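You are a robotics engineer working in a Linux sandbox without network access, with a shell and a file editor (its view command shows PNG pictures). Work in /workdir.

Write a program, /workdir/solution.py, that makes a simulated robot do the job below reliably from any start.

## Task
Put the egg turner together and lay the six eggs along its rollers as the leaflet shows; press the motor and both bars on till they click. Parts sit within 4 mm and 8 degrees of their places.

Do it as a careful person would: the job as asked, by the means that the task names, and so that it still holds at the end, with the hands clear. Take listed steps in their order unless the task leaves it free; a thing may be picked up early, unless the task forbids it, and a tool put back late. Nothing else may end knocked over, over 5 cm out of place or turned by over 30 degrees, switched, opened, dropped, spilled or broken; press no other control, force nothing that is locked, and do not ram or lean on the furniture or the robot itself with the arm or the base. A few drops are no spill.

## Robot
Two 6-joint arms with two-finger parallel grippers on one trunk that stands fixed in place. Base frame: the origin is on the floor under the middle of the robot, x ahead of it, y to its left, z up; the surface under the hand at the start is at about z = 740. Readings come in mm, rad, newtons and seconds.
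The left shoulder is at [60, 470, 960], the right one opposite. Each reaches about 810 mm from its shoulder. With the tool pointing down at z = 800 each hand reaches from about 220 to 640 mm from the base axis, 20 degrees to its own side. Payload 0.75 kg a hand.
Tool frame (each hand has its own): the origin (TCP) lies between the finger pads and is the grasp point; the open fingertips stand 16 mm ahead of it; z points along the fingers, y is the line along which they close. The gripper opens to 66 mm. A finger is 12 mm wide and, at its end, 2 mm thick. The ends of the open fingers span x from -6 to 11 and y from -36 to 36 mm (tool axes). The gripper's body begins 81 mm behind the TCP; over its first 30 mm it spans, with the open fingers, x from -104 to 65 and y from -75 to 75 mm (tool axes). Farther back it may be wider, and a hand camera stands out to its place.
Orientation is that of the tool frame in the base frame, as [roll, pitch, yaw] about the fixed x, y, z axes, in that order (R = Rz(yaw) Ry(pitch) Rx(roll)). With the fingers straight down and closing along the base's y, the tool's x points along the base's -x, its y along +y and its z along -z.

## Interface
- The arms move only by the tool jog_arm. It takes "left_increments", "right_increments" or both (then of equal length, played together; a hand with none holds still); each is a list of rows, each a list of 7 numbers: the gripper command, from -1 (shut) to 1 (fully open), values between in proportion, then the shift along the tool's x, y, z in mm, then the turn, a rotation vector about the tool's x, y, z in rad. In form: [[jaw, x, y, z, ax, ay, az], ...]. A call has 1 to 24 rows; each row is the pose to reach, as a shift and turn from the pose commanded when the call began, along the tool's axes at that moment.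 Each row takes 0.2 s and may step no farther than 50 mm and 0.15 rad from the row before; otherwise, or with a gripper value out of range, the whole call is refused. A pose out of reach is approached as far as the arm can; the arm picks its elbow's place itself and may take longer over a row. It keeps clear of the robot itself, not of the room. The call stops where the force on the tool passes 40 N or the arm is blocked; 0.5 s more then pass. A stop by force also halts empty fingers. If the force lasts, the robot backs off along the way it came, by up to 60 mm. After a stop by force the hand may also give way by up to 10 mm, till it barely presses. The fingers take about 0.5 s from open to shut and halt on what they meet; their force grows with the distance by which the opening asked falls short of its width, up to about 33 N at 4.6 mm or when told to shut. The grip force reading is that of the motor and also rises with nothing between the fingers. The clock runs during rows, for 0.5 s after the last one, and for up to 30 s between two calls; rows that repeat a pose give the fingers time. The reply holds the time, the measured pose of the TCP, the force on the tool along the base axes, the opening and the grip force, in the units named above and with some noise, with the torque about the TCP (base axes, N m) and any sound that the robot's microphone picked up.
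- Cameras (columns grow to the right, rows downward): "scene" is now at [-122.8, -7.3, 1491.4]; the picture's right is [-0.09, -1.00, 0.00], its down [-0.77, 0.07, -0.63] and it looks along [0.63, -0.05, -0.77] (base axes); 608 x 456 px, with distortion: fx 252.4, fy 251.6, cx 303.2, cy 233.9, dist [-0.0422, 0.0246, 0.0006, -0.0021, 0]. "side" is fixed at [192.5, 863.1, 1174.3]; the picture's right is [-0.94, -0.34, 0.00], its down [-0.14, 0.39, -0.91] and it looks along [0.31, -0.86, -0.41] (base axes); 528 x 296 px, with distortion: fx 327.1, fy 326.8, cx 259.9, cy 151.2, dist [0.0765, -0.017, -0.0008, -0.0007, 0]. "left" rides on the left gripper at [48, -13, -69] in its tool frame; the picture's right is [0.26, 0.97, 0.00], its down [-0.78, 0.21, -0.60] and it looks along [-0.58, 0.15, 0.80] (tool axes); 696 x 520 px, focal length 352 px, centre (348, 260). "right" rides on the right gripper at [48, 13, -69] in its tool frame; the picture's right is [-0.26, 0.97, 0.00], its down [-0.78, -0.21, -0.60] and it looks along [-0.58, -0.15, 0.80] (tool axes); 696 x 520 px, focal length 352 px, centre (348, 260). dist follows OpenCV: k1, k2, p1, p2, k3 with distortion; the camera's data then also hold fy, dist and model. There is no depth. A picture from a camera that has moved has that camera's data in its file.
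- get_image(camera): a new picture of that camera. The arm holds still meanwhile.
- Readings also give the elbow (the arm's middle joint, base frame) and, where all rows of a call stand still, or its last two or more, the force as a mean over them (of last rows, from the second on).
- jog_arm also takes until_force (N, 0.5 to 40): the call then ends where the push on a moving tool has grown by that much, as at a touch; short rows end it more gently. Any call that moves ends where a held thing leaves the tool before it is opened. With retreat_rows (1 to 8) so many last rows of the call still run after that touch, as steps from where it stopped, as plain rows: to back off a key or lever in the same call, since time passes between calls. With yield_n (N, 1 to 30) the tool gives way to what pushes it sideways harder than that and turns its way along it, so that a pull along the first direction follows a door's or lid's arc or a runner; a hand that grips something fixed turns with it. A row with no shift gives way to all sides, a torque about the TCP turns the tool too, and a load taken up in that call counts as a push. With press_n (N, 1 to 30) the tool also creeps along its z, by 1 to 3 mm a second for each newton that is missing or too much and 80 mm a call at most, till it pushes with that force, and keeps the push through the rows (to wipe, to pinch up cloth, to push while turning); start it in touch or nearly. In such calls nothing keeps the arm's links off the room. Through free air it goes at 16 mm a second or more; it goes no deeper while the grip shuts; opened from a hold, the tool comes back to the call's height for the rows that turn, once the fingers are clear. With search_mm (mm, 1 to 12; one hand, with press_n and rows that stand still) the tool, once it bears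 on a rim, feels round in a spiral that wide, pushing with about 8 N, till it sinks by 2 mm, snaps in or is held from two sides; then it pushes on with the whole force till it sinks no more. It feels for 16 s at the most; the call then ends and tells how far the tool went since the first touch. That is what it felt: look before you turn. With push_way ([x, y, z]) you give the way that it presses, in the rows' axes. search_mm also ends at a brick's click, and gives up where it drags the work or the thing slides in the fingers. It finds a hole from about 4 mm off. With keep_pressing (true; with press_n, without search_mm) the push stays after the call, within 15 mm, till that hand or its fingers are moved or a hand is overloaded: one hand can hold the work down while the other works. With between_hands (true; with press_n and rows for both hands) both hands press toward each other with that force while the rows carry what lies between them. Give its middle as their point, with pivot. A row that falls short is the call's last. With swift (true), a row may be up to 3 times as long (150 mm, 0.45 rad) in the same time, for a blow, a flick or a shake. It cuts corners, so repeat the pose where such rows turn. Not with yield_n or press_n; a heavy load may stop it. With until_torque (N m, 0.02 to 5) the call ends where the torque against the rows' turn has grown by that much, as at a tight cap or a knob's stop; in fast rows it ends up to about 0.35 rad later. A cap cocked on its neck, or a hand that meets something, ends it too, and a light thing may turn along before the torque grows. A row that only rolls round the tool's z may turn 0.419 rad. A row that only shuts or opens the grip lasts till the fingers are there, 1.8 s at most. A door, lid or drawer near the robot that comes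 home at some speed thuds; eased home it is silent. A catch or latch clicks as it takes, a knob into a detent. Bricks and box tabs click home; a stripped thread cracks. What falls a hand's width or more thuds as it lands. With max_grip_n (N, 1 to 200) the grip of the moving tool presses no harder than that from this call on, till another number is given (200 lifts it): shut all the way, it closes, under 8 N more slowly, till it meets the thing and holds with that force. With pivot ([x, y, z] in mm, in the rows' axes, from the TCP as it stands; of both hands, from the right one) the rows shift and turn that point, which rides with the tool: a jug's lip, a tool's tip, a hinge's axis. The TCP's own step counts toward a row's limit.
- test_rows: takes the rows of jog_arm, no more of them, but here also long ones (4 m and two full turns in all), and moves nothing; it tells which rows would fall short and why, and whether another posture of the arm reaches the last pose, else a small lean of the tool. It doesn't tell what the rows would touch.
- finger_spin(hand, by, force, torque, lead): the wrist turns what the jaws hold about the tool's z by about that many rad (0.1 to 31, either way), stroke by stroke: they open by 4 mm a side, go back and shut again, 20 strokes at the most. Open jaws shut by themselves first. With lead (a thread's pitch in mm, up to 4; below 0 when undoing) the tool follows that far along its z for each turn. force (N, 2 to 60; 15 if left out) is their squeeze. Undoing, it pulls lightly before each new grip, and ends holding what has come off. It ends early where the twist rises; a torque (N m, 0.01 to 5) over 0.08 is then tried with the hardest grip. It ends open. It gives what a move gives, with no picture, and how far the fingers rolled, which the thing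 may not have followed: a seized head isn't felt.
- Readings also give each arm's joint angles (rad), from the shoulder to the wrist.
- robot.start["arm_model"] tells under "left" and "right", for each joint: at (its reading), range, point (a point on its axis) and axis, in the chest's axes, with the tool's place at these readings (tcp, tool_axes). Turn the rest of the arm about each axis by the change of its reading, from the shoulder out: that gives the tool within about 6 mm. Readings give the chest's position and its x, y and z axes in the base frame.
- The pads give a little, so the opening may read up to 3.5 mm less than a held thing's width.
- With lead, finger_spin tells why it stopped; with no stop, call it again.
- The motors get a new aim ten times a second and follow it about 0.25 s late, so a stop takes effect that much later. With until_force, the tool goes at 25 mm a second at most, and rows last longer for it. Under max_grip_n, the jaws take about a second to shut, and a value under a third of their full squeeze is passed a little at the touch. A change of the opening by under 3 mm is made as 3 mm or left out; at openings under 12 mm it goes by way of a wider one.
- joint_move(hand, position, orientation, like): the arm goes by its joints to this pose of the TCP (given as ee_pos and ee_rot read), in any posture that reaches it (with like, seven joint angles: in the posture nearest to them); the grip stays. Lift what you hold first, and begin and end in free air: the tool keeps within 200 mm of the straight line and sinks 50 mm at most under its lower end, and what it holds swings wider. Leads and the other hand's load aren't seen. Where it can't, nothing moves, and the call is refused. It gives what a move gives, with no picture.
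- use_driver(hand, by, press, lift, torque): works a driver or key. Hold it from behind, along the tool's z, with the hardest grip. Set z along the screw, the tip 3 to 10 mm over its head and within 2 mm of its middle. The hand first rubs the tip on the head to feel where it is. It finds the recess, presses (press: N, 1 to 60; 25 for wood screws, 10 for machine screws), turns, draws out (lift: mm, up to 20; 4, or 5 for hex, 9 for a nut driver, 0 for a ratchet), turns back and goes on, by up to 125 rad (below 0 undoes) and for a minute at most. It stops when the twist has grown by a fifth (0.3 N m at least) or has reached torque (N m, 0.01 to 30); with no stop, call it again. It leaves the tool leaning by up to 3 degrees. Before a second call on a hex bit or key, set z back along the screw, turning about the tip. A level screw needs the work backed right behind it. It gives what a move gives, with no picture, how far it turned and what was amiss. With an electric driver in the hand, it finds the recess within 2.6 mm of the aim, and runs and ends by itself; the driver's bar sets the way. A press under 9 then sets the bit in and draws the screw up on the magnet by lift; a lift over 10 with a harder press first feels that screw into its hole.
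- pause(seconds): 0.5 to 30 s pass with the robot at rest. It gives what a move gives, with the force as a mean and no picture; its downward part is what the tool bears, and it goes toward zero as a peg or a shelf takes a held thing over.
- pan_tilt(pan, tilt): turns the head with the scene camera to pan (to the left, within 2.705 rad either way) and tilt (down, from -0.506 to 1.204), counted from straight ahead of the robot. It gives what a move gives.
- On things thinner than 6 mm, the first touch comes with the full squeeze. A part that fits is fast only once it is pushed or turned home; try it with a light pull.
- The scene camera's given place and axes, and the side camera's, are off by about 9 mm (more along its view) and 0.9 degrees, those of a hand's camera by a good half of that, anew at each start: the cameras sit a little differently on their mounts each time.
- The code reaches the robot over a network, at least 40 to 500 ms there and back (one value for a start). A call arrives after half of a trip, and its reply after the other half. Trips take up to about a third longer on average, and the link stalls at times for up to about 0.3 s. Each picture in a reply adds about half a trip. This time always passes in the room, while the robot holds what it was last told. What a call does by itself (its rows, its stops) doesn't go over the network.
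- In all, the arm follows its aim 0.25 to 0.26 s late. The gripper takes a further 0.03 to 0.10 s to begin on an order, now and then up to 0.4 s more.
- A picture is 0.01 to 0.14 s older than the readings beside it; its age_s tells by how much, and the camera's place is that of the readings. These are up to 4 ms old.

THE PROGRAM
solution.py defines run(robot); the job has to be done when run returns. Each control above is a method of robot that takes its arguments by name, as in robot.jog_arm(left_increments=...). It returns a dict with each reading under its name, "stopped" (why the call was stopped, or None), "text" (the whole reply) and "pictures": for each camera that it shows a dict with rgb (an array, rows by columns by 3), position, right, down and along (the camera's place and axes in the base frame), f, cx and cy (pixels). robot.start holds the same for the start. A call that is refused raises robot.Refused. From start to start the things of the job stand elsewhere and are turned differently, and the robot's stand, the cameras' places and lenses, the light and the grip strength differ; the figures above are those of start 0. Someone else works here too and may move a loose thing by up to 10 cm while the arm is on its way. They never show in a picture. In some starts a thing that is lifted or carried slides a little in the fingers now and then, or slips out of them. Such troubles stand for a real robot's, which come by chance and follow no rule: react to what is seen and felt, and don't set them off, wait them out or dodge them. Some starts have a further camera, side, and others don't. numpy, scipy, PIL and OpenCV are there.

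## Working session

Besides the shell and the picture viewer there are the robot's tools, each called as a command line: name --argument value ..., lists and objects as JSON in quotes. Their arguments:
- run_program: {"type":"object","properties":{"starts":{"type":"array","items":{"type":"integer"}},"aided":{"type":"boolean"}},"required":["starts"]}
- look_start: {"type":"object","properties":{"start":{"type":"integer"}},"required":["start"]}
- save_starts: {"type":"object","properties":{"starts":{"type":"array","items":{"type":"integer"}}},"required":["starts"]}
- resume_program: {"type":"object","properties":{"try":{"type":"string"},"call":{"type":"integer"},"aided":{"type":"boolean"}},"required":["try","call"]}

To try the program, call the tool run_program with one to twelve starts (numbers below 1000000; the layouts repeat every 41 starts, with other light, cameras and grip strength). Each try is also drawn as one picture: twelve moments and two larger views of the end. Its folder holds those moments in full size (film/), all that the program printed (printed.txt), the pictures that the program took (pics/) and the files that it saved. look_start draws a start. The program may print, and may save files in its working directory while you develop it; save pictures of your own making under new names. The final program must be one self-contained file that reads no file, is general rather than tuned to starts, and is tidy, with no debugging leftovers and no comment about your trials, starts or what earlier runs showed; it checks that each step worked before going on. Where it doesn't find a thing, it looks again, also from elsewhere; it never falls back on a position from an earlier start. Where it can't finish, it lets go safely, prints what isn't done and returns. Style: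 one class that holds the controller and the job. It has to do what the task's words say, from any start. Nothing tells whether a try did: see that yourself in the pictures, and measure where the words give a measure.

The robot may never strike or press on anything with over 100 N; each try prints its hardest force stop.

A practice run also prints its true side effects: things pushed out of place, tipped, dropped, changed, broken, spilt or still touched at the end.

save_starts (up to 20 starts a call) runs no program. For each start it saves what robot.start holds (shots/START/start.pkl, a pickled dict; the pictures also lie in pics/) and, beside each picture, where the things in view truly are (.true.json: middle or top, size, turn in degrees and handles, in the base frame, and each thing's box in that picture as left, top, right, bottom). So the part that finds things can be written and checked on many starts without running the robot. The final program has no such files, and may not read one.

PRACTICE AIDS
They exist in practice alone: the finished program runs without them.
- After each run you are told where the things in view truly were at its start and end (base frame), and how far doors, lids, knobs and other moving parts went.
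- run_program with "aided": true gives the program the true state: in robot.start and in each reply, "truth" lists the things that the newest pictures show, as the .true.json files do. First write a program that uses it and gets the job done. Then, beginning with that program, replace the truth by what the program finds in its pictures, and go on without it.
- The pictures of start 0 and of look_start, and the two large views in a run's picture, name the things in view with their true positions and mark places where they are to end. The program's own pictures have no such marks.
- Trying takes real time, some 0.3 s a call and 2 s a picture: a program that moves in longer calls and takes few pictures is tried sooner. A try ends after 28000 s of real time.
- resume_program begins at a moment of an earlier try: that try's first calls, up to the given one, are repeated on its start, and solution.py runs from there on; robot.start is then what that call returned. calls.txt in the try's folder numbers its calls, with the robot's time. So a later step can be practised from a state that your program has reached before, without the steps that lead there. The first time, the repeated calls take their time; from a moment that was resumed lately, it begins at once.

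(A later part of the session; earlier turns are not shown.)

```bash
cd /workdir && cat src/n_job.py
```

```text
    # ------------------------------------------------------------ keeping track of things

    def parts(self, own):
        return [thing for thing in self.things if thing.kind is own]

    def others(self, thing):
        return near([other for other in self.things if other is not thing], thing.kind, thing.at)

    def forget(self, thing):
        self.things = [other for other in self.things if other is not thing]

    def set_frame(self, at):
        """Move the frame, and all that is seated in it."""
        frame = self.things[0]
        change = at @ inverse(frame.at)
        for thing in self.things:
            if thing.seat is not None:
                thing.at = change @ thing.at
        frame.at = self.frame = at

    def see_frame(self, view, slack=5):
        """Refit the frame. Returns False only where enough of it should show and it is not there."""
        level = pose(self.frame[:3, 3], along(self.frame[:3, 0] * [1, 1, 0]))
        result = refit(FRAME_KIND, level, [view], self.others(self.things[0]), slack, (0.003, 0.003, slack / 300))
        if result.score > 0.7 and result.count > 60:
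            self.set_frame(result.at)
        return result.score > 0.6 or result.count < 60

    def see_part(self, thing, views, slack):
        """Refit a part. Its depth and tilt in a picture are least certain, so prefer a pose in which it would rest."""
        own, others = thing.kind, self.others(thing)
        free = refit_part(own, thing.at, views, others, slack)
        if free.score < 0.6 or free.count < 20:
            return False
        at = upturned(own, free.at)
        ray = views[-1].camera[:3, 3] - at[:3, 3]
        for rest in self.resting(thing, at):
            start = pose(at[:3, 3] + ray * (rest[2, 3] - at[2, 3]) / max(ray[2], 50), rest[:3, :3])
            result = fit(own.model, start, views, (3, 3, 0.1, 0.003, 0.003, 0.1), (5, 3, 3), others)
            if result.score > free.score - 0.07:
                at = upturned(own, result.at)
                break
        thing.at, thing.seat = at, seat_of(own, at, self.frame)
        return True

    def resting(self, thing, at):
        """The poses near a given one in which a part would be borne by a seat, or by what is under it."""
        own, poses = thing.kind, []
        tilts = [at] if own is EGG else [settled(own, at), at]
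        for seat in own.seats:
            if np.linalg.norm((self.frame @ seat - at)[:3, 3]) < 9:
                poses += [shifted(tilts[0], Z * (self.frame @ seat - at)[2, 3])]
        ground = self.ground(thing)
        for tilt in tilts:
            shaken = np.array([shifted(tilt, (x, y, 0)) for x, y in product((-2, -1, 0, 1, 2), repeat=2)])
            rise = ground.lift(shaken, own.skin, 0).min()
            if abs(rise) < 7:
                poses.append(shifted(tilt, Z * rise))
        return poses

    def recognise(self, thing, view):
        """Make sure, from close by, which way round a part lies."""
        own, middle = thing.kind, apply(thing.at, thing.kind.middle)
        guesses = [thing.at, pose(middle) @ HALF_TURN @ pose(-middle) @ thing.at]
        if len(lying(own)) < 30:
            ground, poses = self.ground(thing), np.array([shifted(at, middle * [1, 1, 0]) for at in lying(own)])
            guesses += [shifted(at, Z * rise) for at, rise in zip(poses, ground.lift(poses, own.skin, 0)) if rise < 15]
        others = self.others(thing)
        rival, known = identify(own, guesses, [view], others), refit_part(own, thing.at, [view], others, 6)
        if rival.score > max(merit(own, known) + 0.03, 0.6):
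            thing.at = upturned(own, rival.at)
        return self.see_part(thing, [view], 6)

    def see_around(self, thing, view):
        """Bring what lies round a part up to date."""
        def within(other, reach):
            points = apply(inverse(other.at) @ thing.at, thing.kind.skin[::9])
            return distance(other.kind.model.solids, points, reach).min() < reach

        frame, holders = self.things[:2]
        if within(frame, 50):
            self.see_frame(view)
        if within(holders, 50):
            result = refit(HOLDERS_KIND, holders.at, [view], self.others(holders), 4, (0.001, 0.001, 0.002))
            if result.score > 0.6 and result.count > 60:
                holders.at = result.at
        for other in self.things[2:]:
            if other is not thing and other.seat is None and within(other, 35):
                self.see_part(other, [view], 4)

    def see_held(self, hand, view):
        """Refit what a hand holds; it can slide between the pads and turn about their closing line."""
        held, tool = self.arms[hand].held, self.tool(hand)
        own, pad = held.thing.kind, pose(PAD - Z * 4)
        result = refit(own, held.thing.at, [view], (), (3, 0.5, 2), (0.01, 0.01, 0.01), tool[:3, :3])
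        slides = [(0, 0, 0)] if result.score > 0.8 else product((-6, 0, 6), (0, 6), (-0.3, -0.15, 0, 0.15, 0.3))
        for x, z, turn in slides:
            start = tool @ pad @ screw(np.array([x, 0, z, 0, turn, 0])) @ inverse(pad) @ held.at
            other = fit(own.model, start, [view], (4, 0.5, 4, 0.02, 0.1, 0.02), (16, 8, 4, 3), axes=tool[:3, :3])
            if other.count >= 20 and other.score > result.score + (0.2 if own is EGG else 0.06):
                result = other
        if result.score > 0.55:
            held.thing.at, held.at = result.at, inverse(tool) @ result.at

    def see_pitch(self, hand, thing, view):
        """Take a second look at an egg, across its length, to tell how it is pitched."""
        across = np.arctan2(thing.at[1, 0], thing.at[0, 0]) + np.pi / 2
        tools = [self.vantage(hand, thing.at[:3, 3], 190, leaning(0.5, toward, toward + np.pi + aside))
                 for toward in (across, across + np.pi) for aside in (-1.2, 0, 1.2)]

        def shown(tool):
            rays = [unit(thing.at[:3, 3] - camera[:3, 3]) for camera in (view.camera, tool @ self.arms[hand].mount)]
            return abs(np.cross(*rays) @ thing.at[:3, 0]) - 0.1 * strain(hand, tool)

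        self.go(hand, max(tools, key=shown))
        thing.at = true_axis(thing.kind, thing.at, [view, self.look(hand)], self.others(thing))

    def inspect(self):
        """Look at the frame from both sides and check all that has been laid into it and is not yet held in."""
        closed = any(thing.seat is not None for thing in self.parts(GEAR_BAR))
        laid = [thing for thing in self.things if thing.seat is not None and not thing.pressed
                and not (closed and (thing.kind is IDLER or thing.kind is ROLLER))]
        views, doubted = [], laid
        for hand in HANDS:
            side = np.sign(SHOULDER[hand][1])
            self.set_jaws(hand, FULL_OPENING)
            self.go(hand, self.vantage(hand, apply(self.frame, Z * 30), 270, leaning(0.35, -side * 1.5, side * 1.6)))
            views.append(self.look(hand))
            if not self.see_frame(views[-1], 12):
                return False
            views[-1].frame = self.frame
            for thing in doubted:
                before = thing.at, thing.seat
                if self.see_part(thing, views[-1:], 3) and thing.seat is not None:
                    doubted = [other for other in doubted if other is not thing]
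                elif hand == HANDS[0]:
                    thing.at, thing.seat = before
        for thing in doubted:
            thing.seat = None
        views[0].camera = self.frame @ inverse(views[0].frame) @ views[0].camera
        for thing in laid:
            if thing.kind is EGG and thing.seat is not None:
                thing.at = true_axis(EGG, thing.at, views, self.others(thing))
                thing.seat = seat_of(EGG, thing.at, self.frame)
        return True

    def survey(self):
        """Look down on the whole table and find every part that is not yet seated."""
        views = []
        spots = [self.frame[:3, 3] + [35, 120 * k, 0] for k in range(-4, 6)]
        for hand, arm in self.arms.items():
            side = np.sign(SHOULDER[hand][1])
            self.set_jaws(hand, FULL_OPENING)
            for spot in sorted((spot for spot in spots if side * spot[1] > -70), key=lambda spot: side * spot[1]):
                self.go(hand, self.vantage(hand, spot, 370, leaning(0.25, side * np.pi / 2, side * np.pi / 2)))
                views.append(self.look(hand))
                views[-1].table = table_colour(views[-1])
            arm.table = np.median([view.table for view in views if view.hand == hand], 0)
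        x, y = self.frame[:2, 3]
        if not self.things:
            self.tall = tall_things(views, x + 170)
        allowed = (self.tall == 0) & (CELLS[..., 0] > x - 240) & (np.abs(CELLS[..., 1] - y) < 680)
        if not self.things:
            frame = [thing_of(FRAME_KIND, self.frame)]
            holders = search(HOLDERS_KIND, 1, views, frame, allowed)
            if not holders:
                raise Trouble("the racks are not to be seen")
            self.things = frame + holders
        self.things = self.things[:2] + [thing for thing in self.things[2:] if thing.seat is not None]
        for own in (GEAR_BAR, FRONT_BAR, ROLLER, EGG, IDLER, MOTOR, THERMOMETER):
            if len(self.parts(own)) < len(own.seats):
                self.things += search(own, len(own.seats) - len(self.parts(own)), views, self.things, allowed)

    # ------------------------------------------------------------ taking and setting down

    def draw_up(self, hand, by):
        now = self.tool(hand)
        self.glide(hand, self.above(hand, now, now[2, 3] + by), speed=8)

    def pick(self, move):
        """Take a part. Returns False where a close look shows that the move has to be planned anew."""
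        hand, thing, own, arm = move.hand, move.thing, move.thing.kind, self.arms[move.hand]
        self.set_jaws(hand, FULL_OPENING)
        hover = move.pick.tool @ pose(Z * -55)
        self.go(hand, shifted(hover, Z * max(headroom(self.ground(), hover[None], FULL_OPENING, 8, 8)[0] + 20, 0)))
        views, seat, planned = [self.look(hand)], thing.seat, move.pick.tool
        self.see_around(thing, views[0])
        if not self.recognise(thing, views[0]):
            raise Lost(f"the {own.name} is not where it was")
        if own is EGG:
            self.see_pitch(hand, thing, views[0])
            thing.seat = seat_of(own, thing.at, self.frame)
        move = best_move(thing, move.goal, self.ground(thing), [hand])
        if move.cost > FEASIBLE or thing.seat not in (None, seat):
            return False
        thing.tried[move.grasp] += 1
        grip = inverse(thing.at) @ move.pick.tool
        clear = max(headroom(self.ground(), move.pick.tool[None], gap, 4, 4)[0] for gap in (0, 20, 40))
        self.swing(hand, shifted(move.pick.tool, Z * (clear + 9)), 0)
        views.append(self.look(hand))
        before = thing.at
        if not self.see_part(thing, views[int(np.linalg.norm(offset(planned, move.pick.tool)[3:]) > 0.5):], 2):
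            raise Lost(f"the {own.name} is not where it was")
        tool = nudged(before, misfit(own, before, thing.at)) @ grip
        self.set_jaws(hand, move.pick.opening)
        for _ in range(2):
            self.line_up(hand, shifted(tool, Z * clear), PAD[None], 1.0)
            if self.lower(hand, tool) < 3:
                break
        else:
            raise Trouble(f"the fingers met something beside the {own.name}")
        miss = offset(np.eye(4), inverse(tool) @ self.tool(hand)) * [1, 0, 1, 0, 1, 0]
        self.set_jaws(hand, 0, own.force)
        if not -4.5 < arm.opening - own.grasps[move.grasp].width < 2.5:
            self.set_jaws(hand, move.pick.opening)
            raise Trouble(f"the {own.name} is not in the fingers")
        arm.held = Record(thing=thing, at=inverse(grip @ screw(miss)), width=arm.opening, origin=thing.at)
        thing.seat = None
        self.draw_up(hand, own.engage + 15)
        return True

    def way_down(self, hand, goal):
        """How to have the tool so that what it holds is at a goal."""
        held = self.arms[hand].held
        own, grasp = held.thing.kind, Record(at=inverse(held.at), width=held.width)
        way = approaches(own, goal, hand, self.ground(), [grasp], (own.least_drop, own.most_drop))[0]
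        if way.cost > FEASIBLE:
            raise Trouble(f"the {own.name} cannot be set down as it is held")
        return way

    def take_aim(self, hand, at_frame):
        """Check on what a hand holds, and on the frame if that is where it goes."""
        self.check_grip(hand)
        view = self.look(hand)
        self.see_held(hand, view)
        if at_frame and not (self.see_frame(view) or self.see_frame(view, 15)):
            raise Lost("the frame is not where it was")

    def check_grip(self, hand):
        arm = self.arms[hand]
        if arm.held and arm.opening < arm.held.width / 2:
            thing, arm.held = arm.held.thing, None
            self.forget(thing)
            raise Lost(f"the {thing.kind.name} slipped out of the fingers")

    def place(self, hand, goal):
        """Set down what a hand holds. Where it lands on a rim, lift it, look, and try a little to the side."""
        arm = self.arms[hand]
        thing, own = arm.held.thing, arm.held.thing.kind
        at_frame, spot = seat_of(own, goal, self.frame) is not None, inverse(self.frame) @ goal
        self.go(hand, shifted(self.way_down(hand, goal).tool, Z * (own.engage + 35)))
        self.take_aim(hand, at_frame)
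        for aside in ((0, 0), (0, 0), (0, 1.2), (0, -1.2), (1.2, 0), (-1.2, 0), (0, 2.2), (0, -2.2)):
            way = self.way_down(hand, self.frame @ spot)
            spot = inverse(self.frame) @ way.tool @ arm.held.at
            self.swing(hand, shifted(way.tool, Z * (own.engage + 9)), 0)
            self.take_aim(hand, at_frame)
            tool = self.frame @ shifted(spot, (*aside, 0)) @ inverse(arm.held.at)
            self.line_up(hand, shifted(tool, Z * (own.engage + 1)), apply(arm.held.at, own.skin), 0.7)
            self.sounds = ""
            if self.lower(hand, shifted(tool, Z * way.lift)) < (own.leeway if at_frame else 8):
                break
            self.glide(hand, shifted(tool, Z * (own.engage + 9)), speed=8)
        else:
            raise Trouble(f"the {own.name} does not go into its place")
        self.check_grip(hand)
        self.set_jaws(hand, way.opening)
        arm.held, thing.at = None, upturned(own, self.frame @ spot)
        thing.pressed = own.clicks and at_frame and self.clicked()
        self.draw_up(hand, 60 - way.lift)
        self.set_jaws(hand, FULL_OPENING)
        view = self.look(hand)
        if at_frame:
            self.see_frame(view)
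        if not (self.see_part(thing, [view], 4) and (thing.seat is not None) == at_frame or self.recognise(thing, view)):
            raise Lost(f"the {own.name} did not stay where it was put")

    def put_aside(self, hand):
        """Set down what a hand holds on a free spot, or else where it came from."""
        held = self.arms[hand].held
        own, ground = held.thing.kind, self.ground()
        grasp = Record(at=inverse(held.at), width=held.width)
        self.place(hand, min([*free_spots(own, ground, self.things[1].at), held.origin], key=lambda goal: approaches(
            own, goal, hand, ground, [grasp], (own.least_drop, own.most_drop))[0].cost + 3 * (goal is held.origin)))

    def clicked(self):
        return "snap" in self.sounds or "click" in self.sounds

    def push_down(self, thing, point):
        """Push on a point of a part with the shut fingertips, harder and harder. Returns whether it clicked."""
        spot = apply(thing.at, point)
        tools = ATTITUDES.copy()
        tools[:, :3, 3] = spot - tools[:, :3, :3] @ PAD
        blocked = 10 * np.maximum(headroom(self.ground(), tools, 0, 2, 8) - 4, 0)
        costs = [wobble(hand, tools) + (np.arccos(-tools[:, 2, 2]) / 0.4) ** 2 + blocked for hand in HANDS]
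        side, k = np.unravel_index(np.argmin(costs), np.shape(costs))
        hand, arm = HANDS[side], self.arms[HANDS[side]]
        self.set_jaws(hand, FULL_OPENING)
        self.go(hand, shifted(tools[k], Z * 35))
        view = self.look(hand)
        if not self.see_frame(view):
            raise Lost("the frame is not where it was")
        tool = shifted(tools[k], apply(thing.at, point) - spot)
        self.set_jaws(hand, 0)
        self.line_up(hand, shifted(tool, Z * 4), PAD[None], 1.5)
        self.sounds = ""
        self.lower(hand, tool)
        start, rates = arm.command, jacobian(hand, arm.read + arm.zero)[2]
        for force in range(4, 45, 4):
            if self.clicked() or not self.play(hand, [start - rates * force / STIFFNESS] * 2):
                break
        if not arm.astray:
            self.play(hand, [start])
        self.draw_up(hand, 50)
        return self.clicked()

    def press(self, thing):
        """Press a part home: in its middle, and if it does not click there, toward its ends too."""
        half, top = thing.kind.model.corners[:, 1:].max(0)
        if not any(self.push_down(thing, np.array([0, share * half, top])) for share in (0, 0.6, -0.6)):
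            if not self.inspect() or thing.seat is None:
                raise Lost(f"the {thing.kind.name} has left its place")
            self.doubts.append(f"the {thing.kind.name} is in its place and was pressed hard, but no click was heard")
        thing.pressed = True

    # ------------------------------------------------------------ the job

    def undone(self):
        """The kinds of part that are not all in place, in the leaflet's order."""
        return [own for own in KINDS if len(own.seats) > len(
            {thing.seat for thing in self.parts(own) if thing.seat is not None and (thing.pressed or not own.clicks)})]

    def advance(self, own):
        """Do the next thing for a kind of part, and check the frame once the kind is complete."""
        proud = [thing for thing in self.parts(own) if own.clicks and thing.seat is not None]
        if proud:
            self.press(proud[0])
        else:
            move = plan(own, self.things, self.frame, self.things[1].at, self.tall)
            if move is None:
                raise Lost(f"no {own.name} is seen that can be reached")
            if self.pick(move):
                self.place(move.hand, move.goal)
        if all(own is not other for other in self.undone()) and not self.inspect():
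            raise Lost("the frame is not where it was")

    def free_hands(self):
        """Get both hands clear of the work and empty."""
        for hand, arm in self.arms.items():
            if arm.astray or arm.held:
                self.rise(hand, CLEAR_HEIGHT)
            self.check_grip(hand)
            if arm.held:
                self.put_aside(hand)

    def work(self):
        lost, troubles = True, 0
        for _ in range(MOST_STEPS):
            try:
                if not self.calibrated:
                    self.calibrate()
                self.free_hands()
                if lost:
                    if self.things:
                        self.inspect()
                    self.survey()
                    lost = False
                if not self.undone():
                    break
                self.advance(self.undone()[0])
            except (Trouble, self.robot.Refused) as trouble:
                print(f"Trouble: {trouble}")
                lost, troubles = lost or isinstance(trouble, Lost), troubles + 1
                if troubles > MOST_TROUBLES:
                    break
        for hand in HANDS:
            self.park(hand)
        for doubt in self.doubts:
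            print(f"Not sure: {doubt}")
        print("Not done: " + ", ".join(own.name for own in self.undone()) if self.undone() else "Done.")
```

```bash
cd /workdir && cat src/m_arm.py; cat src/z_run.py
```

```text
# ---------------------------------------------------------------- controller and job

def leaning(tilt, toward, heading):
    """Tool axes: fingers down with the camera's side toward heading, then tilted toward an azimuth."""
    return spin(np.array([np.sin(toward), -np.cos(toward), 0]) * tilt) @ spin(Z * heading) @ np.diag([1.0, -1, -1])


ATTITUDES = np.array([pose(axes=leaning(*np.radians(angles))) for angles in product(
    range(0, 46, 9), range(0, 360, 30), range(0, 360, 15)) if angles[0] or not angles[1]])
CLEAR_HEIGHT = TABLE + 125
MOST_STEPS, MOST_TROUBLES = 90, 8
STIFFNESS = np.array([300e3, 250e3, 250e3, 80e3, 80e3, 80e3])  # N mm a rad


class Trouble(Exception):
    """A step did not work out."""


class Lost(Trouble):
    """Something has to be looked for anew."""


class EggTurner:
    def __init__(self, robot):
        self.robot = robot
        self.arms = {hand: Record(zero=np.zeros(6), mount=MOUNT[hand], sense=np.zeros(6), learned=np.zeros((2, 6)),
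                                  jaw=1.0, held=None, command=None, astray=True, table=BROWN) for hand in HANDS}
        self.frame, self.calibrated = None, False
        self.things, self.tall = [], np.zeros(CELLS.shape[:2], np.float32)
        self.sounds, self.doubts = "", []
        self.take_readings(robot.start)

    # ------------------------------------------------------------ moving

    def take_readings(self, reply):
        for hand, arm in self.arms.items():
            axes = Rotation.from_euler("xyz", reply[f"{hand}_ee_rot"]).as_matrix()
            arm.read = backward(hand, pose(reply[f"{hand}_ee_pos"], axes))
            arm.opening = reply[f"{hand}_grip_width"]
            arm.force = np.array(reply.get(f"{hand}_mean force", reply[f"{hand}_ft_force"]))

    def tool(self, hand):
        """Where the tool truly is."""
        return forward(hand, self.arms[hand].read + self.arms[hand].zero)

    def take_command(self, hand):
        """Make the commanded pose a known one by a short joint move in free air."""
        arm = self.arms[hand]
        joints = arm.read - np.eye(6)[1] * 0.04
        at = forward(hand, joints)
        self.take_readings(self.robot.joint_move(
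            hand=hand, position=at[:3, 3].tolist(), orientation=Rotation.from_matrix(at[:3, :3]).as_euler("xyz").tolist(),
            like=np.insert(joints, 2, 0).tolist()))
        arm.command, arm.astray, arm.learned = joints, False, np.zeros((2, 6))

    def play(self, hand, commands, **options):
        """Send joint commands as rows of tool poses. Returns whether they all ran."""
        arm = self.arms[hand]
        rows = []
        for start, end in zip([arm.command, *commands], commands):
            end = np.clip(end, LOWEST, HIGHEST)
            start = rows[-1] if rows else start
            step = jacobian(hand, (start + end) / 2) @ (end - start)
            count = int(max(np.linalg.norm(step[:3]) / 44, np.linalg.norm(step[3:]) / 0.135, np.abs(end - start).max() / 0.2))
            rows += list(np.linspace(start, end, count + 2)[1:])
        for batch in np.array_split(rows, (len(rows) + 23) // 24):
            back = inverse(forward(hand, arm.command))
            steps = [back @ forward(hand, joints) for joints in batch]
            increments = [[arm.jaw, *step[:3, 3].tolist(), *turn_of(step).tolist()] for step in steps]
            reply = self.robot.jog_arm(**{f"{hand}_increments": increments}, **options)
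            self.take_readings(reply)
            self.sounds += reply["text"].lower()
            arm.command = batch[-1]
            if reply["stopped"]:
                arm.command, arm.astray = arm.read - lag(hand, arm.read, np.ones(6)), True
                return False
        return True

    def follow(self, hand, path, touch=False):
        """Follow true joint angles, allowing for sag and friction, and learn from where the arm comes to rest."""
        arm = self.arms[hand]
        last, commands = arm.read, []

        def command_for(joints):
            share = (arm.sense + 1) / 2
            return joints - lag(hand, joints, arm.sense) - share * arm.learned[1] - (1 - share) * arm.learned[0]

        path = np.array(path) - arm.zero
        arm.sense = arm.sense * [0, 1, 0, 0, 0, 0]
        sense = np.clip(arm.sense + (path[min(2, len(path) - 1)] - last) / SOFTNESS, -1, 1)
        if abs(sense[1] - arm.sense[1]) > 1:
            arm.sense = sense * [0, 1, 0, 0, 0, 0]
            commands.append(command_for(last))
        for joints in path:
            arm.sense = np.clip(arm.sense + (joints - last) / SOFTNESS, -1, 1)
            commands.append(command_for(joints))
            last = joints
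        if not self.play(hand, commands + commands[-1:]):
            raise Trouble(f"the {hand} arm was stopped")
        if not touch:
            miss = np.clip(arm.read - last, -0.012, 0.012) * 0.35
            miss[1] *= abs(arm.sense[1]) > 0.9
            arm.learned = np.clip(arm.learned + miss * np.array([1 - arm.sense, 1 + arm.sense]) / 2, -0.02, 0.02)

    def glide(self, hand, target, speed=12.0, touch=False):
        """Move in a straight line, by at most speed mm a row, and slow down at the end."""
        start = self.tool(hand)
        step = offset(start, target)
        length = max(np.linalg.norm(step[:3]), 150 * np.linalg.norm(step[3:]), 0.01)
        left = [0.0]
        while left[-1] + min(speed, 1.2 + 0.5 * left[-1]) < length:
            left.append(left[-1] + min(speed, 1.2 + 0.5 * left[-1]))
        path = backward(hand, np.array([nudged(start, step * (1 - rest / length)) for rest in left[::-1]]))
        if np.isnan(path).any():
            raise Trouble(f"the {hand} arm cannot reach that far")
        self.follow(hand, path, touch)

    def travel(self, hand, target):
        """Swing through free air to a pose, never sinking below the straight line."""
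        arm = self.arms[hand]
        start, end = arm.read + arm.zero, backward(hand, target)
        count = int(np.abs(end - start) @ [14, 10, 8, 5, 5, 6]) + 3
        shares = np.linspace(0, 1, count + 1)[1:]
        shares = 0.4 * shares + 0.6 * (1 - np.cos(np.pi * shares)) / 2
        path = []
        for share, height in zip(shares, np.interp(shares, (0, 1), (self.tool(hand)[2, 3], target[2, 3]))):
            joints = start + (end - start) * share
            at = forward(hand, joints)
            raised = backward(hand, shifted(at, Z * max(height - at[2, 3], 0)))
            path.append(joints if np.isnan(raised).any() else raised)
        arm.learned *= 0.8
        self.follow(hand, path)

    def rise(self, hand, height):
        """Lift straight up, drawing in toward the shoulder where the arm is too short for that."""
        now = self.tool(hand)
        if now[2, 3] < height - 5:
            self.glide(hand, self.above(hand, now, height), speed=20)

    @staticmethod
    def above(hand, at, height):
        at = shifted(at, Z * max(height - at[2, 3], 0))
        inward = unit((SHOULDER[hand] - at[:3, 3]) * [1, 1, 0])
        for _ in range(60):
            if backward(hand, at)[2] > 0.4:
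                break
            at = shifted(at, inward * 3)
        return at

    def ground(self, *without):
        without = [*without, *(arm.held.thing for arm in self.arms.values() if arm.held)]
        return Ground(self.tall, [thing for thing in self.things if all(thing is not other for other in without)])

    def bulk(self, hand):
        """Points on the gripper and on what it holds, in the tool's axes."""
        arm = self.arms[hand]
        finger = np.r_[FINGER_END[::3], FINGER_REST] + Y * arm.opening / 2
        load = [apply(arm.held.at, arm.held.thing.kind.skin)] if arm.held else []
        return np.concatenate([BODY, finger, finger * [1, -1, 1], *load])

    def swing(self, hand, target, height):
        """Go to a pose at no less than a height on the way, and over the top of all that is known."""
        arm = self.arms[hand]
        target = self.above(hand, target, 0)
        poses = np.array([forward(hand, q) for q in np.linspace(arm.read + arm.zero, backward(hand, target), 50)])
        height = max(height, (poses[:, 2, 3] + self.ground().lift(poses, self.bulk(hand), 8)).max() + 8)
        self.rise(hand, max(height, CLEAR_HEIGHT * arm.astray))
        if arm.astray:
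            self.take_command(hand)
        self.travel(hand, self.above(hand, target, height))
        if target[2, 3] < height - 1:
            self.glide(hand, target, speed=20)

    def go(self, hand, target):
        self.park(HANDS[hand == "left"])
        self.swing(hand, target, CLEAR_HEIGHT * (np.linalg.norm((target - self.tool(hand))[:2, 3]) > 70))

    def park(self, hand):
        rest = pose((300, np.sign(SHOULDER[hand][1]) * 500, TABLE + 250), leaning(0, 0, np.pi))
        if np.linalg.norm(self.tool(hand)[:3, 3] - rest[:3, 3]) > 60:
            self.swing(hand, rest, CLEAR_HEIGHT)

    def line_up(self, hand, target, points, tolerance):
        """Come down toward a pose in short stages, till points on the tool rest close enough to their plumb lines."""
        for attempt in range(10):
            height = (4.5, 3, 1.5, 0)[attempt % 4]
            if attempt and height == 4.5:
                self.glide(hand, shifted(target, Z * 10))
            self.glide(hand, shifted(target, Z * height))
            misses = (apply(self.tool(hand), points) - apply(target, points))[:, :2]
            if np.linalg.norm(misses, axis=1).max() < tolerance * (1 + attempt / 8):
                break

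    def lower(self, hand, target):
        """Go straight down to a pose. Returns how far the tool stays above it."""
        self.glide(hand, target, speed=5, touch=True)
        if 0.7 < self.tool(hand)[2, 3] - target[2, 3] < 5:
            self.glide(hand, shifted(target, Z * (target[2, 3] - self.tool(hand)[2, 3])), touch=True)
        return self.tool(hand)[2, 3] - target[2, 3]

    def set_jaws(self, hand, opening, force=200):
        arm = self.arms[hand]
        arm.jaw = float(2 * min(opening, FULL_OPENING) / FULL_OPENING - 1)
        if not (self.play(hand, [arm.command], max_grip_n=force) or opening and self.play(hand, [arm.command] * 4)):
            raise Trouble(f"the {hand} fingers were stopped")

    # ------------------------------------------------------------ looking

    def look(self, hand):
        arm = self.arms[hand]
        picture = self.robot.get_image(camera=hand)["pictures"][hand]
        axes = Rotation.from_matrix(np.c_[picture["right"], picture["down"], picture["along"]]).as_matrix()
        arm.read = backward(hand, pose(picture["position"], axes) @ inverse(MOUNT[hand]))
        blocked = silhouette(fingers(round(arm.opening)), inverse(arm.mount), grow=4)
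        view = make_view(picture["rgb"], self.tool(hand) @ arm.mount, blocked)
        view.hand, view.read, view.table = hand, arm.read, arm.table
        if arm.held:
            arm.held.thing.at = self.tool(hand) @ arm.held.at
        return view

    def vantage(self, hand, target, away, wish):
        """A tool pose near the wished attitude from which the target shows above the fingers."""
        spot = apply(self.arms[hand].mount, unit(np.array([0, -0.42, 1])) * away)
        tools = ATTITUDES.copy()
        tools[:, :3, 3] = target - ATTITUDES[:, :3, :3] @ spot
        tools[:, 2, 3] = np.maximum(tools[:, 2, 3], CLEAR_HEIGHT)
        cost = strain(hand, tools) + 3 * (3 - np.einsum("nij,ij->n", tools[:, :3, :3], wish))
        if not np.isfinite(cost.min()):
            nearer = target + 20 * unit((SHOULDER[hand] - target) * [1, 1, 0])
            return self.vantage(hand, nearer, away, wish)
        return tools[cost.argmin()]

    # ------------------------------------------------------------ calibration

    def calibrate_mount(self, hand, views):
        """Find how the camera sits on the gripper from where it sees the open fingers."""
        model, found = fingers(round(self.arms[hand].opening)), []
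        loose = (5, 5, 6, 0.006, 0.006, 0.006)
        for view in views:
            bare = make_view(view.rgb, MOUNT[hand])
            starts = [np.eye(4), *(pose(way * 7) for way in (X, -X, Z, -Z))] if not found else [found[-1].at]
            tries = [fit(model, start, [bare], loose, (40, 20, 10), colour="finger", prior=np.eye(4)).at
                     for start in starts] + starts
            best = max((fit(model, at, [bare], loose, (10, 5, 3), prior=np.eye(4)) for at in tries), key=lambda r: r.score)
            if best.score > 0.8:
                found.append(best)
        if found:
            self.arms[hand].mount = inverse(screw(np.median([offset(np.eye(4), r.at) for r in found], 0))) @ MOUNT[hand]
        return bool(found)

    @staticmethod
    def find_frame(view, near=None):
        """Fit the frame to a picture from afar, starting at its yellow patch and at an earlier guess."""
        starts = [] if near is None else [near]
        for patch in blobs(view, "yellow", 6000)[:1]:
            corners = on_plane(view, cv2.convexHull(patch.astype(np.float32))[:, 0], TABLE + 15)
            starts.append(pose([*(corners.min(0) + corners.max(0))[:2] / 2, TABLE]))
        results = [Record(score=0, at=near)]
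        for start in starts:
            rough = fit(FRAME, start, [view], (25, 25, 15, 0.1, 0.1, 0.1), (80, 60, 40, 20, 10), colour="yellow")
            results.append(fit(FRAME, rough.at, [view], (10, 10, 10, 0.05, 0.05, 0.05), (8, 4, 3)))
        return max(results, key=lambda r: r.score)

    def solve_arms(self, sightings):
        """Find the joints' zero errors and the frame's place that agree with all sightings of the frame."""
        def frame_at(values):
            return pose((*values[12:14], TABLE), spin(Z * values[14]))

        def misses(values):
            out = [values[:12] / 0.05, values[14:] / 0.03]
            for hand, read, seen, weight in sightings:
                camera = forward(hand, read + values[6 * HANDS.index(hand):][:6]) @ self.arms[hand].mount
                out.append(weight @ offset(frame_at(values), camera @ seen))
            return np.concatenate(out)

        start = np.r_[self.arms["left"].zero, self.arms["right"].zero, self.frame[:2, 3], 0]
        values = least_squares(misses, start, loss="soft_l1", x_scale="jac").x
        self.arms["left"].zero, self.arms["right"].zero, self.frame = values[:6], values[6:12], frame_at(values)

    def calibrate(self):
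        """Let each hand look at the frame from several sides, and correct its readings by what it sees."""
        sightings = []
        for hand in HANDS:
            self.take_command(hand)
        for hand in HANDS[::-1]:
            side, views, good = np.sign(SHOULDER[hand][1]), [], 0
            for shift in (0, 150, -150):
                self.go(hand, self.vantage(hand, np.array([470, side * 40 + shift, TABLE]), 340, leaning(0, 0, side * 1.9)))
                views.append(self.look(hand))
                if self.calibrate_mount(hand, views):
                    views[-1].camera = self.tool(hand) @ self.arms[hand].mount
                    views[-1].blocked = silhouette(fingers(FULL_OPENING), inverse(self.arms[hand].mount), grow=4)
                found = self.find_frame(views[-1], self.frame)
                if found.at is not None:
                    self.frame = self.frame if sightings else pose((*found.at[:2, 3], TABLE))
                    break
            else:
                raise Trouble("the frame is not to be seen")
            stations = ((330, 0, 0, 110), (300, 20, -60, 180), (230, 20, 0, 45), (200, 25, -100, 120),
                        (210, 0, 0, 200), (190, 30, -20, 150), (280, 10, 0, 70), (260, 10, -60, 150))
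            for away, tilt, toward, heading in stations:
                wish = leaning(*np.radians([tilt, side * toward, side * heading]))
                self.go(hand, self.vantage(hand, self.frame[:3, 3] + Y * side * (330 - away) / 3, away, wish))
                view = self.look(hand)
                views.append(view)
                found = self.find_frame(view, self.frame)
                if found.score > 0.68:
                    spread = np.linalg.inv(found.information) + np.diag([0.3] * 3 + [0.001] * 3) ** 2
                    sightings.append((hand, view.read, inverse(view.camera) @ found.at,
                                      np.linalg.cholesky(np.linalg.inv(spread)).T))
                    self.solve_arms(sightings)
                    good += 1
                if good == 6:
                    break
            if good < 3 or not self.calibrate_mount(hand, views):
                raise Trouble(f"the {hand} camera could not be calibrated")
            self.solve_arms(sightings)
        self.calibrated = True


def run(robot):
    EggTurner(robot).work()
```

```bash
cd /workdir && cat src/a_math.py src/b_shape.py src/c_vision.py
```

```text
from functools import lru_cache
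from itertools import product
from types import SimpleNamespace as Record

import cv2
import numpy as np
from scipy.optimize import least_squares
from scipy.spatial import ConvexHull
from scipy.spatial.transform import Rotation

X, Y, Z = np.eye(3)
TABLE = 740.0
HANDS = ("left", "right")


# ---------------------------------------------------------------- poses (4 x 4, mm)

def unit(v):
    return v / (np.linalg.norm(v, axis=-1, keepdims=True) + 1e-12)


def pose(place=(0, 0, 0), axes=None):
    out = np.eye(4)
    out[:3, 3] = place
    if axes is not None:
        out[:3, :3] = axes
    return out


def spin(vector):
    return cv2.Rodrigues(np.asarray(vector, float))[0]


def turn_of(axes):
    return Rotation.from_matrix(axes[:3, :3]).as_rotvec()


def screw(step):
    return pose(step[:3], spin(step[3:]))


def inverse(at):
    return pose(-at[:3, :3].T @ at[:3, 3], at[:3, :3].T)


def apply(at, points):
    return points @ at[:3, :3].T + at[:3, 3]


def shifted(at, by):
    return pose(at[:3, 3] + by, at[:3, :3])


def nudged(at, step):
    """Shift a pose and turn it about its own origin, both along the outer axes."""
    return pose(at[:3, 3] + step[:3], spin(step[3:]) @ at[:3, :3])


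def offset(start, end):
    """The step that nudges start onto end."""
    return np.r_[end[:3, 3] - start[:3, 3], turn_of(end[:3, :3] @ start[:3, :3].T)]


def along(axis, up=Z):
    """Axes whose x is axis and whose z is as near to up as that allows."""
    axis = unit(np.asarray(axis, float))
    side = np.cross(up, axis)
    side = unit(side if np.linalg.norm(side) > 1e-6 else np.cross(axis, X if abs(axis[0]) < 0.9 else Y))
    return np.c_[axis, side, np.cross(axis, side)]


# ---------------------------------------------------------------- arm kinematics

LOWEST = np.array([-3.05, -1.81, 0.21, -3.05, 0.05, -3.05])
HIGHEST = np.array([3.05, 1.22, 3.1, 3.05, 2.19, 3.05])
WORK_LOWEST = np.array([-1.0, -1.0, 0.45, -1.6, 0.3, -2.85])
WORK_HIGHEST = np.array([1.7, 1.19, 2.7, 1.6, 2.05, 2.85])
SHOULDER = {"left": np.array([60.0, 470, 960]), "right": np.array([60.0, -470, 960])}
MIRROR = {"left": np.array([-1, 1, 1, -1, 1, -1]), "right": np.ones(6)}
UPPER_ARM, FOREARM, HAND_LENGTH = np.array([60.0, 0, 300]), 300.0, 199.7


def forward(hand, joints):
    q = joints * MIRROR[hand]
    upper = spin(Z * q[0]) @ spin(Y * q[1])
    fore = upper @ spin(Y * q[2])
    tool = fore @ spin(Z * q[3]) @ spin(Y * q[4]) @ spin(Z * q[5])
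    return pose(SHOULDER[hand] + upper @ UPPER_ARM + fore[:, 2] * FOREARM + tool[:, 2] * HAND_LENGTH, tool)


def backward(hand, tools):
    """Elbow-up joint angles for one tool pose or a stack of them; NaN where out of reach."""
    wrist = tools[..., :3, 3] - tools[..., :3, 2] * HAND_LENGTH - SHOULDER[hand]
    span, upper = np.linalg.norm(wrist, axis=-1), np.linalg.norm(UPPER_ARM)
    yaw = np.arctan2(wrist[..., 1], wrist[..., 0])
    dip = np.arccos(wrist[..., 2] / span)
    with np.errstate(invalid="ignore"):
        shoulder = dip - np.arccos((upper ** 2 + span ** 2 - FOREARM ** 2) / (2 * upper * span))
        fore = dip + np.arccos((FOREARM ** 2 + span ** 2 - upper ** 2) / (2 * FOREARM * span))
    shoulder = shoulder - np.arctan2(UPPER_ARM[0], UPPER_ARM[2])
    cy, sy, cf, sf = np.cos(yaw), np.sin(yaw), np.cos(fore), np.sin(fore)
    rows = [np.stack(r, -1) for r in ((cy * cf, sy * cf, -sf), (-sy, cy, 0 * cy), (cy * sf, sy * sf, cf))]
    m = np.stack(rows, -2) @ tools[..., :3, :3]
    wrist_joints = (np.arctan2(m[..., 1, 2], m[..., 0, 2]), np.arccos(np.clip(m[..., 2, 2], -1, 1)),
                    np.arctan2(m[..., 2, 1], -m[..., 2, 0]))
    return np.stack([yaw, shoulder, fore - shoulder, *wrist_joints], -1) * MIRROR[hand]


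def jacobian(hand, joints):
    """How the tool moves (mm, rad) for each joint."""
    now = forward(hand, joints)
    return np.array([offset(now, forward(hand, joints + 1e-5 * e)) / 1e-5 for e in np.eye(6)]).T


def strain(hand, tools):
    """How awkward tool poses are for an arm; infinite where it cannot work."""
    q = backward(hand, tools)
    room = np.minimum(q - WORK_LOWEST, WORK_HIGHEST - q)
    with np.errstate(invalid="ignore"):
        cost = (np.maximum(1 - room / [0.3, 0.1, 0.3, 0.5, 0.3, 0.5], 0) ** 2).sum(-1) + 0.1 * q[..., 3] ** 2
        return np.where((room > 0).all(-1), cost, np.inf)


def wobble(hand, tools):
    """Strain for fine work: a nearly straight elbow also magnifies the scatter of the arm's aim."""
    bend = backward(hand, tools)[..., 2] - np.arctan2(UPPER_ARM[0], UPPER_ARM[2])
    return strain(hand, tools) + np.nan_to_num(0.3 / np.tan(np.clip(bend, 0.2, np.pi / 2)) ** 2)


SOFTNESS = np.array([0.8, 4, 4, 1.2, 5, 2.3]) / 1000  # a joint's friction is all there after so long a move


def lag(hand, joints, sense):
    """How far the joints rest beyond their command, by sag and by friction against the sense of their last motion."""
    reach = np.linalg.norm(forward(hand, joints)[:2, 3] - SHOULDER[hand][:2])
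    band = np.array([2.8, 1 + 0.035 * reach, 7, 3.2, 3.7, 4.7])
    sag = np.array([0, max(3, 0.025 * reach - 7.5) + band[1], 5.5 * np.sin(joints[1] + joints[2]), 0, 1.3, 0])
    return (sag - band * sense) / 1000


# ---------------------------------------------------------------- shapes made of convex pieces

MOST_FACES = 16


def convex(corners, step=2.5):
    """A convex piece: its face planes, and points along its edges with the two faces that meet there."""
    corners = np.asarray(corners, float)
    hull = ConvexHull(corners)
    edges = []
    for a, (face, others) in enumerate(zip(hull.simplices, hull.neighbors)):
        for k, b in enumerate(others):
            normals = hull.equations[[a, b], :3]
            if a < b and normals[0] @ normals[1] < 0.97:
                start, end = corners[np.sort(np.delete(face, k))]
                count = max(1, int(np.linalg.norm(end - start) / step + 0.37))
                edges += [(start + (end - start) * (i + 0.5) / count, unit(end - start), *normals) for i in range(count)]
    return Record(corners=[corners], planes=[np.unique(hull.equations.round(5), axis=0)],
                  edges=np.array(edges), rims=np.zeros((0, 2, 3)), walls=np.zeros((0, 9)))


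def box(xs, ys, zs):
    return convex(list(product(xs, ys, zs)))


def circle(at, place, radius, step=2.0):
    angles = np.linspace(0, 2 * np.pi, max(12, int(2 * np.pi * radius / step + 0.37)), endpoint=False)
    out = np.c_[0 * angles, np.cos(angles), np.sin(angles)]
    return np.stack([apply(at, out * radius + X * place), np.cross(X, out) @ at[:3, :3].T], 1)


def lathe(profile, at=np.eye(4), rims=(), smooth=False, step=2.0):
    """A body of revolution about the x axis of at. Profile and extra rims are (x, radius) pairs."""
    profile = np.array(profile, float)
    around = np.linspace(0, 2 * np.pi, MOST_FACES - 2, endpoint=False)
    out = np.c_[0 * around, np.cos(around), np.sin(around)]
    piece = Record(corners=[], planes=[], edges=np.zeros((0, 4, 3)), walls=[])
    for (x0, r0), (x1, r1) in zip(profile, profile[1:]):
        if x1 > x0:
            piece.corners.append(apply(at, np.r_[out * r0 + X * x0, out * r1 + X * x1]))
            piece.planes.append(np.unique(ConvexHull(piece.corners[-1]).equations.round(4), axis=0))
            count = max(1, int(np.hypot(x1 - x0, r1 - r0) / step + 0.37))
            for share in (np.arange(count) + 0.5) / count:
                middle = apply(at, X * (x0 + (x1 - x0) * share))
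                piece.walls.append([*middle, *at[:3, 0], r0 + (r1 - r0) * share, (r1 - r0) / (x1 - x0), 0])
    rings = [circle(at, *rim) for rim in [*rims, *([] if smooth else profile)]]
    piece.rims, piece.walls = np.concatenate([np.zeros((0, 2, 3)), *rings]), np.array(piece.walls)
    return piece


def upright(x, y, z=0):
    return pose((x, y, z), along(Z, -X))


def solids_of(corners, planes):
    faces = np.tile([0.0, 0, 0, -1e3], (len(planes), max(map(len, planes)), 1))
    for slot, own in zip(faces, planes):
        slot[:len(own)] = own
    middles = np.array([(c.min(0) + c.max(0)) / 2 for c in corners])
    radii = np.array([np.linalg.norm(c - m, axis=1).max() for c, m in zip(corners, middles)])
    return Record(faces=faces, middles=middles, radii=radii)


def shape(*pieces, marks=()):
    """Join pieces; edges that a neighbouring piece continues flush are no edges of the whole."""
    corners = [c for piece in pieces for c in piece.corners]
    solids = solids_of(corners, [p for piece in pieces for p in piece.planes])
    edges = np.concatenate([piece.edges for piece in pieces])
    if len(edges):
        at, first, second = edges[:, 0], edges[:, 2], edges[:, 3]
        one, other, both = (distance(solids, at + 0.3 * unit(way)) < 0
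                            for way in (first - second, second - first, first + second))
        edges = edges[((one == other) & ~both) | ((one != other) & both)]
    lines = np.concatenate([edges[:, :2], *[piece.rims for piece in pieces], *marks])
    return Record(solids=solids, lines=lines, walls=np.concatenate([piece.walls for piece in pieces]),
                  corners=np.concatenate(corners), hulls=corners)


def distance(solids, points, beyond=30.0):
    """How far each point lies outside the solids (never overestimated, capped at beyond)."""
    gaps = np.linalg.norm(points[:, None] - solids.middles, axis=2) - solids.radii
    point, solid = np.nonzero(gaps < beyond)
    faces = solids.faces[solid]
    out = np.full(len(points), beyond)
    depth = (np.einsum("nmk,nk->nm", faces[..., :3], points[point]) + faces[..., 3]).max(1)
    np.minimum.at(out, point, np.maximum(depth, gaps[point, solid]))
    return out


def hidden(solids, eye, points, skin=0.25):
    """Which points have a solid between them and the eye."""
    rays, to_middle = unit(points - eye), solids.middles - eye
    aside = (to_middle ** 2).sum(1) - (rays @ to_middle.T) ** 2
    point, solid = np.nonzero(aside < solids.radii ** 2)
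    faces = solids.faces[solid]
    at_eye = (solids.faces[..., :3] @ eye + solids.faces[..., 3])[solid] + skin
    at_point = np.einsum("nmk,nk->nm", faces[..., :3], points[point]) + faces[..., 3] + skin
    cross = at_point / (at_point - at_eye + 1e-9)
    enter = np.where(at_point > 0, np.where(at_eye > 0, 2, cross), 0).max(1)
    leave = np.where((at_point <= 0) & (at_eye > 0), cross, 1).min(1)
    out = np.zeros(len(points), bool)
    out[point[enter < leave]] = True
    return out


def outline(model, eye):
    """Points and directions of all the lines that a shape shows to an eye, hidden ones included."""
    middle, axis, radius, slope = model.walls[:, :3], model.walls[:, 3:6], model.walls[:, 6:7], model.walls[:, 7:8]
    ahead = ((eye - middle) * axis).sum(1, keepdims=True)
    toward = eye - middle - ahead * axis
    cos = (radius + slope * ahead) / (np.linalg.norm(toward, axis=1, keepdims=True) + 1e-9)
    grazed = np.abs(cos[:, 0]) < 1
    toward, sin = unit(toward), np.sqrt(1 - np.minimum(cos ** 2, 1))
    lines = [model.lines]
    for side in (-1, 1):
        out = cos * toward + side * sin * np.cross(axis, toward)
        points = middle + radius * out
        lines.append(np.stack([points, unit(np.cross(out - slope * axis, points - eye))], 1)[grazed])
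    lines = np.concatenate(lines)
    return lines[:, 0], lines[:, 1]


# ---------------------------------------------------------------- fitting shapes to pictures

FOCAL, CENTRE, SIZE = 352.0, np.array([348.0, 260.0]), (696, 520)


def pixels(points):
    return points[..., :2] / np.maximum(points[..., 2:], 1.0) * FOCAL + CENTRE


def sample(image, spots):
    spots = np.ascontiguousarray(spots, np.float32)
    flat = spots if spots.ndim == 3 else spots[:, None]
    values = cv2.remap(image, flat, None, cv2.INTER_LINEAR, borderMode=cv2.BORDER_REPLICATE)
    return values if spots.ndim == 3 else values[:, 0]


def slopes(image, blur=0.8):
    image = cv2.GaussianBlur(image, (0, 0), blur)
    return cv2.Sobel(image, cv2.CV_32F, 1, 0, scale=1 / 8), cv2.Sobel(image, cv2.CV_32F, 0, 1, scale=1 / 8)


def make_view(rgb, camera, blocked=None):
    tone = np.sqrt(rgb.astype(np.float32) + 10) * 16
    blocked = np.zeros(rgb.shape[:2], np.uint8) if blocked is None else blocked.copy()
    blocked[:2], blocked[-2:], blocked[:, :2], blocked[:, -2:] = 1, 1, 1, 1
    return Record(rgb=rgb, camera=camera, slopes=slopes(tone), blocked=blocked, maps={})


def silhouette(model, seen, grow=0):
    """The mask of a shape whose pose in the camera's axes is seen."""
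    mask = np.zeros(SIZE[::-1], np.uint8)
    for hull in model.hulls:
        points = apply(seen, hull)
        front, back = points[points[:, 2] > 2], points[points[:, 2] <= 2]
        if len(front):
            share = (front[:, None, 2:] - 2) / (front[:, None, 2:] - back[:, 2:])
            cut = (front[:, None] + share * (back - front[:, None])).reshape(-1, 3)
            polygon = cv2.convexHull(pixels(np.r_[front, cut]).astype(np.float32))
            cv2.fillConvexPoly(mask, np.round(polygon * 8).astype(np.int32), 1, shift=3)
    return cv2.dilate(mask, np.ones((2 * grow + 1,) * 2, np.uint8)) if grow else mask


def contour(model, at, view, others=(), most=900):
    """The visible line points of a shape: in its own axes, in pixels, and their normals in the picture."""
    seen = inverse(view.camera) @ at
    eye = inverse(seen)[:3, 3]
    points, ways = outline(model, eye)
    ahead = apply(seen, points)
    spots = pixels(ahead)
    ways = pixels(ahead + 0.1 * ways @ seen[:3, :3].T) - spots
    column, row = np.clip(spots.round().astype(int), 0, np.array(SIZE) - 1).T
    index = np.nonzero((ahead[:, 2] > 10) & (view.blocked[row, column] == 0)
                       & (np.linalg.norm(ways, axis=1) * ahead[:, 2] > 0.02 * FOCAL))[0]
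    index = index[::len(index) // (2 * most) + 1]
    index = index[~hidden(model.solids, eye, points[index])]
    for other, other_at in others:
        index = index[~hidden(other.solids, apply(inverse(other_at), view.camera[:3, 3]),
                              apply(inverse(other_at) @ at, points[index]), skin=-0.5)]
    return Record(index=index, points=points[index], spots=spots[index], depth=ahead[index, 2],
                  normals=unit(ways[index])[:, ::-1] * [1, -1], eye=eye, seen=seen)


def outward(model, line):
    """+1 or -1 where a line point lies on the silhouette and its normal points out or in, else 0."""
    aside = 0.9 * line.normals @ line.seen[:2, :3]
    hits = [hidden(model.solids, line.eye, line.eye + 4 * (line.points + side * aside - line.eye), 0) for side in (-1, 1)]
    return hits[0].astype(int) - hits[1]


def edge_profiles(view, line, reach, tinted=None, signs=None):
    """Edge strength along each normal, and where its peaks lie."""
    steps = np.arange(-reach - 1, reach + 2)
    path = line.spots[:, None] + line.normals[:, None] * steps[:, None]
    beside = line.normals[:, None, ::-1] * [1, -1]
    across = 0
    for shift in (-1.5, 0, 1.5):
        dx, dy = (sample(s, path + shift * beside).reshape(*path.shape[:2], -1) for s in tinted or view.slopes)
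        across = across + (dx * line.normals[:, None, :1] + dy * line.normals[:, None, 1:]) / 3
    strength = np.maximum(-signs[:, None] * across[..., 0], 0) if tinted else np.linalg.norm(across, axis=2)
    before, middle, after = strength[:, :-2], strength[:, 1:-1], strength[:, 2:]
    peak = (middle >= before) & (middle > after) & (middle > 1.2) & (sample(view.blocked, path[:, 1:-1]) == 0)
    where = steps[1:-1] + 0.5 * (before - after) / np.minimum(before - 2 * middle + after, -1e-6)
    return np.where(peak, where, 0), np.where(peak, np.minimum(middle / 8, 1), 0)


def matches(where, strength, expected, spread):
    """Softly assign each line point to the edges near its expected offset."""
    odds = strength * np.exp(-0.5 * ((where - expected[:, None]) / spread) ** 2)
    total = odds.sum(1)
    return (odds * where).sum(1) / (total + 1e-9), total / (total + 0.25)


def fit(model, at, views, loose, reaches=(12, 5, 3), others=(), colour=None, axes=np.eye(3), prior=None):
    """Move a shape onto its edges in pictures. Loose says how far (mm, rad) it may be from prior along axes.

    With a colour, only the silhouette in that colour's map counts. The result holds the pose, the share of the
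    visible lines that found an edge, their number, and the information that they give about the pose.
    """
    prior = at if prior is None else prior
    turn = np.kron(np.eye(2), axes)
    stiffness = turn @ np.diag(1 / np.square(loose)) @ turn.T
    result = Record(at=at, score=0.0, count=0, information=np.zeros((6, 6)))
    for reach in reaches:
        lines = []
        for view in views:
            line = contour(model, at, view, others, 900 // len(views))
            signs = outward(model, line) if colour and len(line.index) else np.ones(len(line.index))
            keep = signs != 0
            if keep.sum() >= 8:
                line = Record(points=line.points[keep], spots=line.spots[keep], normals=line.normals[keep])
                profiles = edge_profiles(view, line, reach, colour and tint(view, colour), signs[keep])
                lines.append((line.points, line.spots, line.normals, np.tile(view.camera, (keep.sum(), 1, 1)), *profiles))
        if not lines:
            return result
        points, spots, normals, cameras, where, strength = map(np.concatenate, zip(*lines))
        for spread in np.geomspace(reach / 1.6, max(reach / 4, 0.8), 6):
            world = apply(at, points)
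            ahead = np.einsum("nij,ni->nj", cameras[:, :3, :3], world - cameras[:, :3, 3])
            now = ((pixels(ahead) - spots) * normals).sum(1)
            target, weight = matches(where, strength, now, spread)
            push = np.c_[normals, -(normals * ahead[:, :2]).sum(1) / ahead[:, 2]] * FOCAL / ahead[:, 2:]
            push = np.einsum("nij,nj->ni", cameras[:, :3, :3], push)
            rates = np.c_[push, np.cross(world - at[:3, 3], push)]
            information = rates.T @ (rates * weight[:, None]) / (4 + spread ** 2)
            pull = rates.T @ (weight * (target - now)) / (4 + spread ** 2)
            at = nudged(at, np.linalg.solve(information + stiffness, 1.3 * pull + stiffness @ offset(at, prior)))
        found = (strength * (np.abs(where - now[:, None]) < 1.3)).max(1)
        result = Record(at=at, score=np.minimum(found / 0.3, 1).mean(), count=len(found), information=information)
    return result
```

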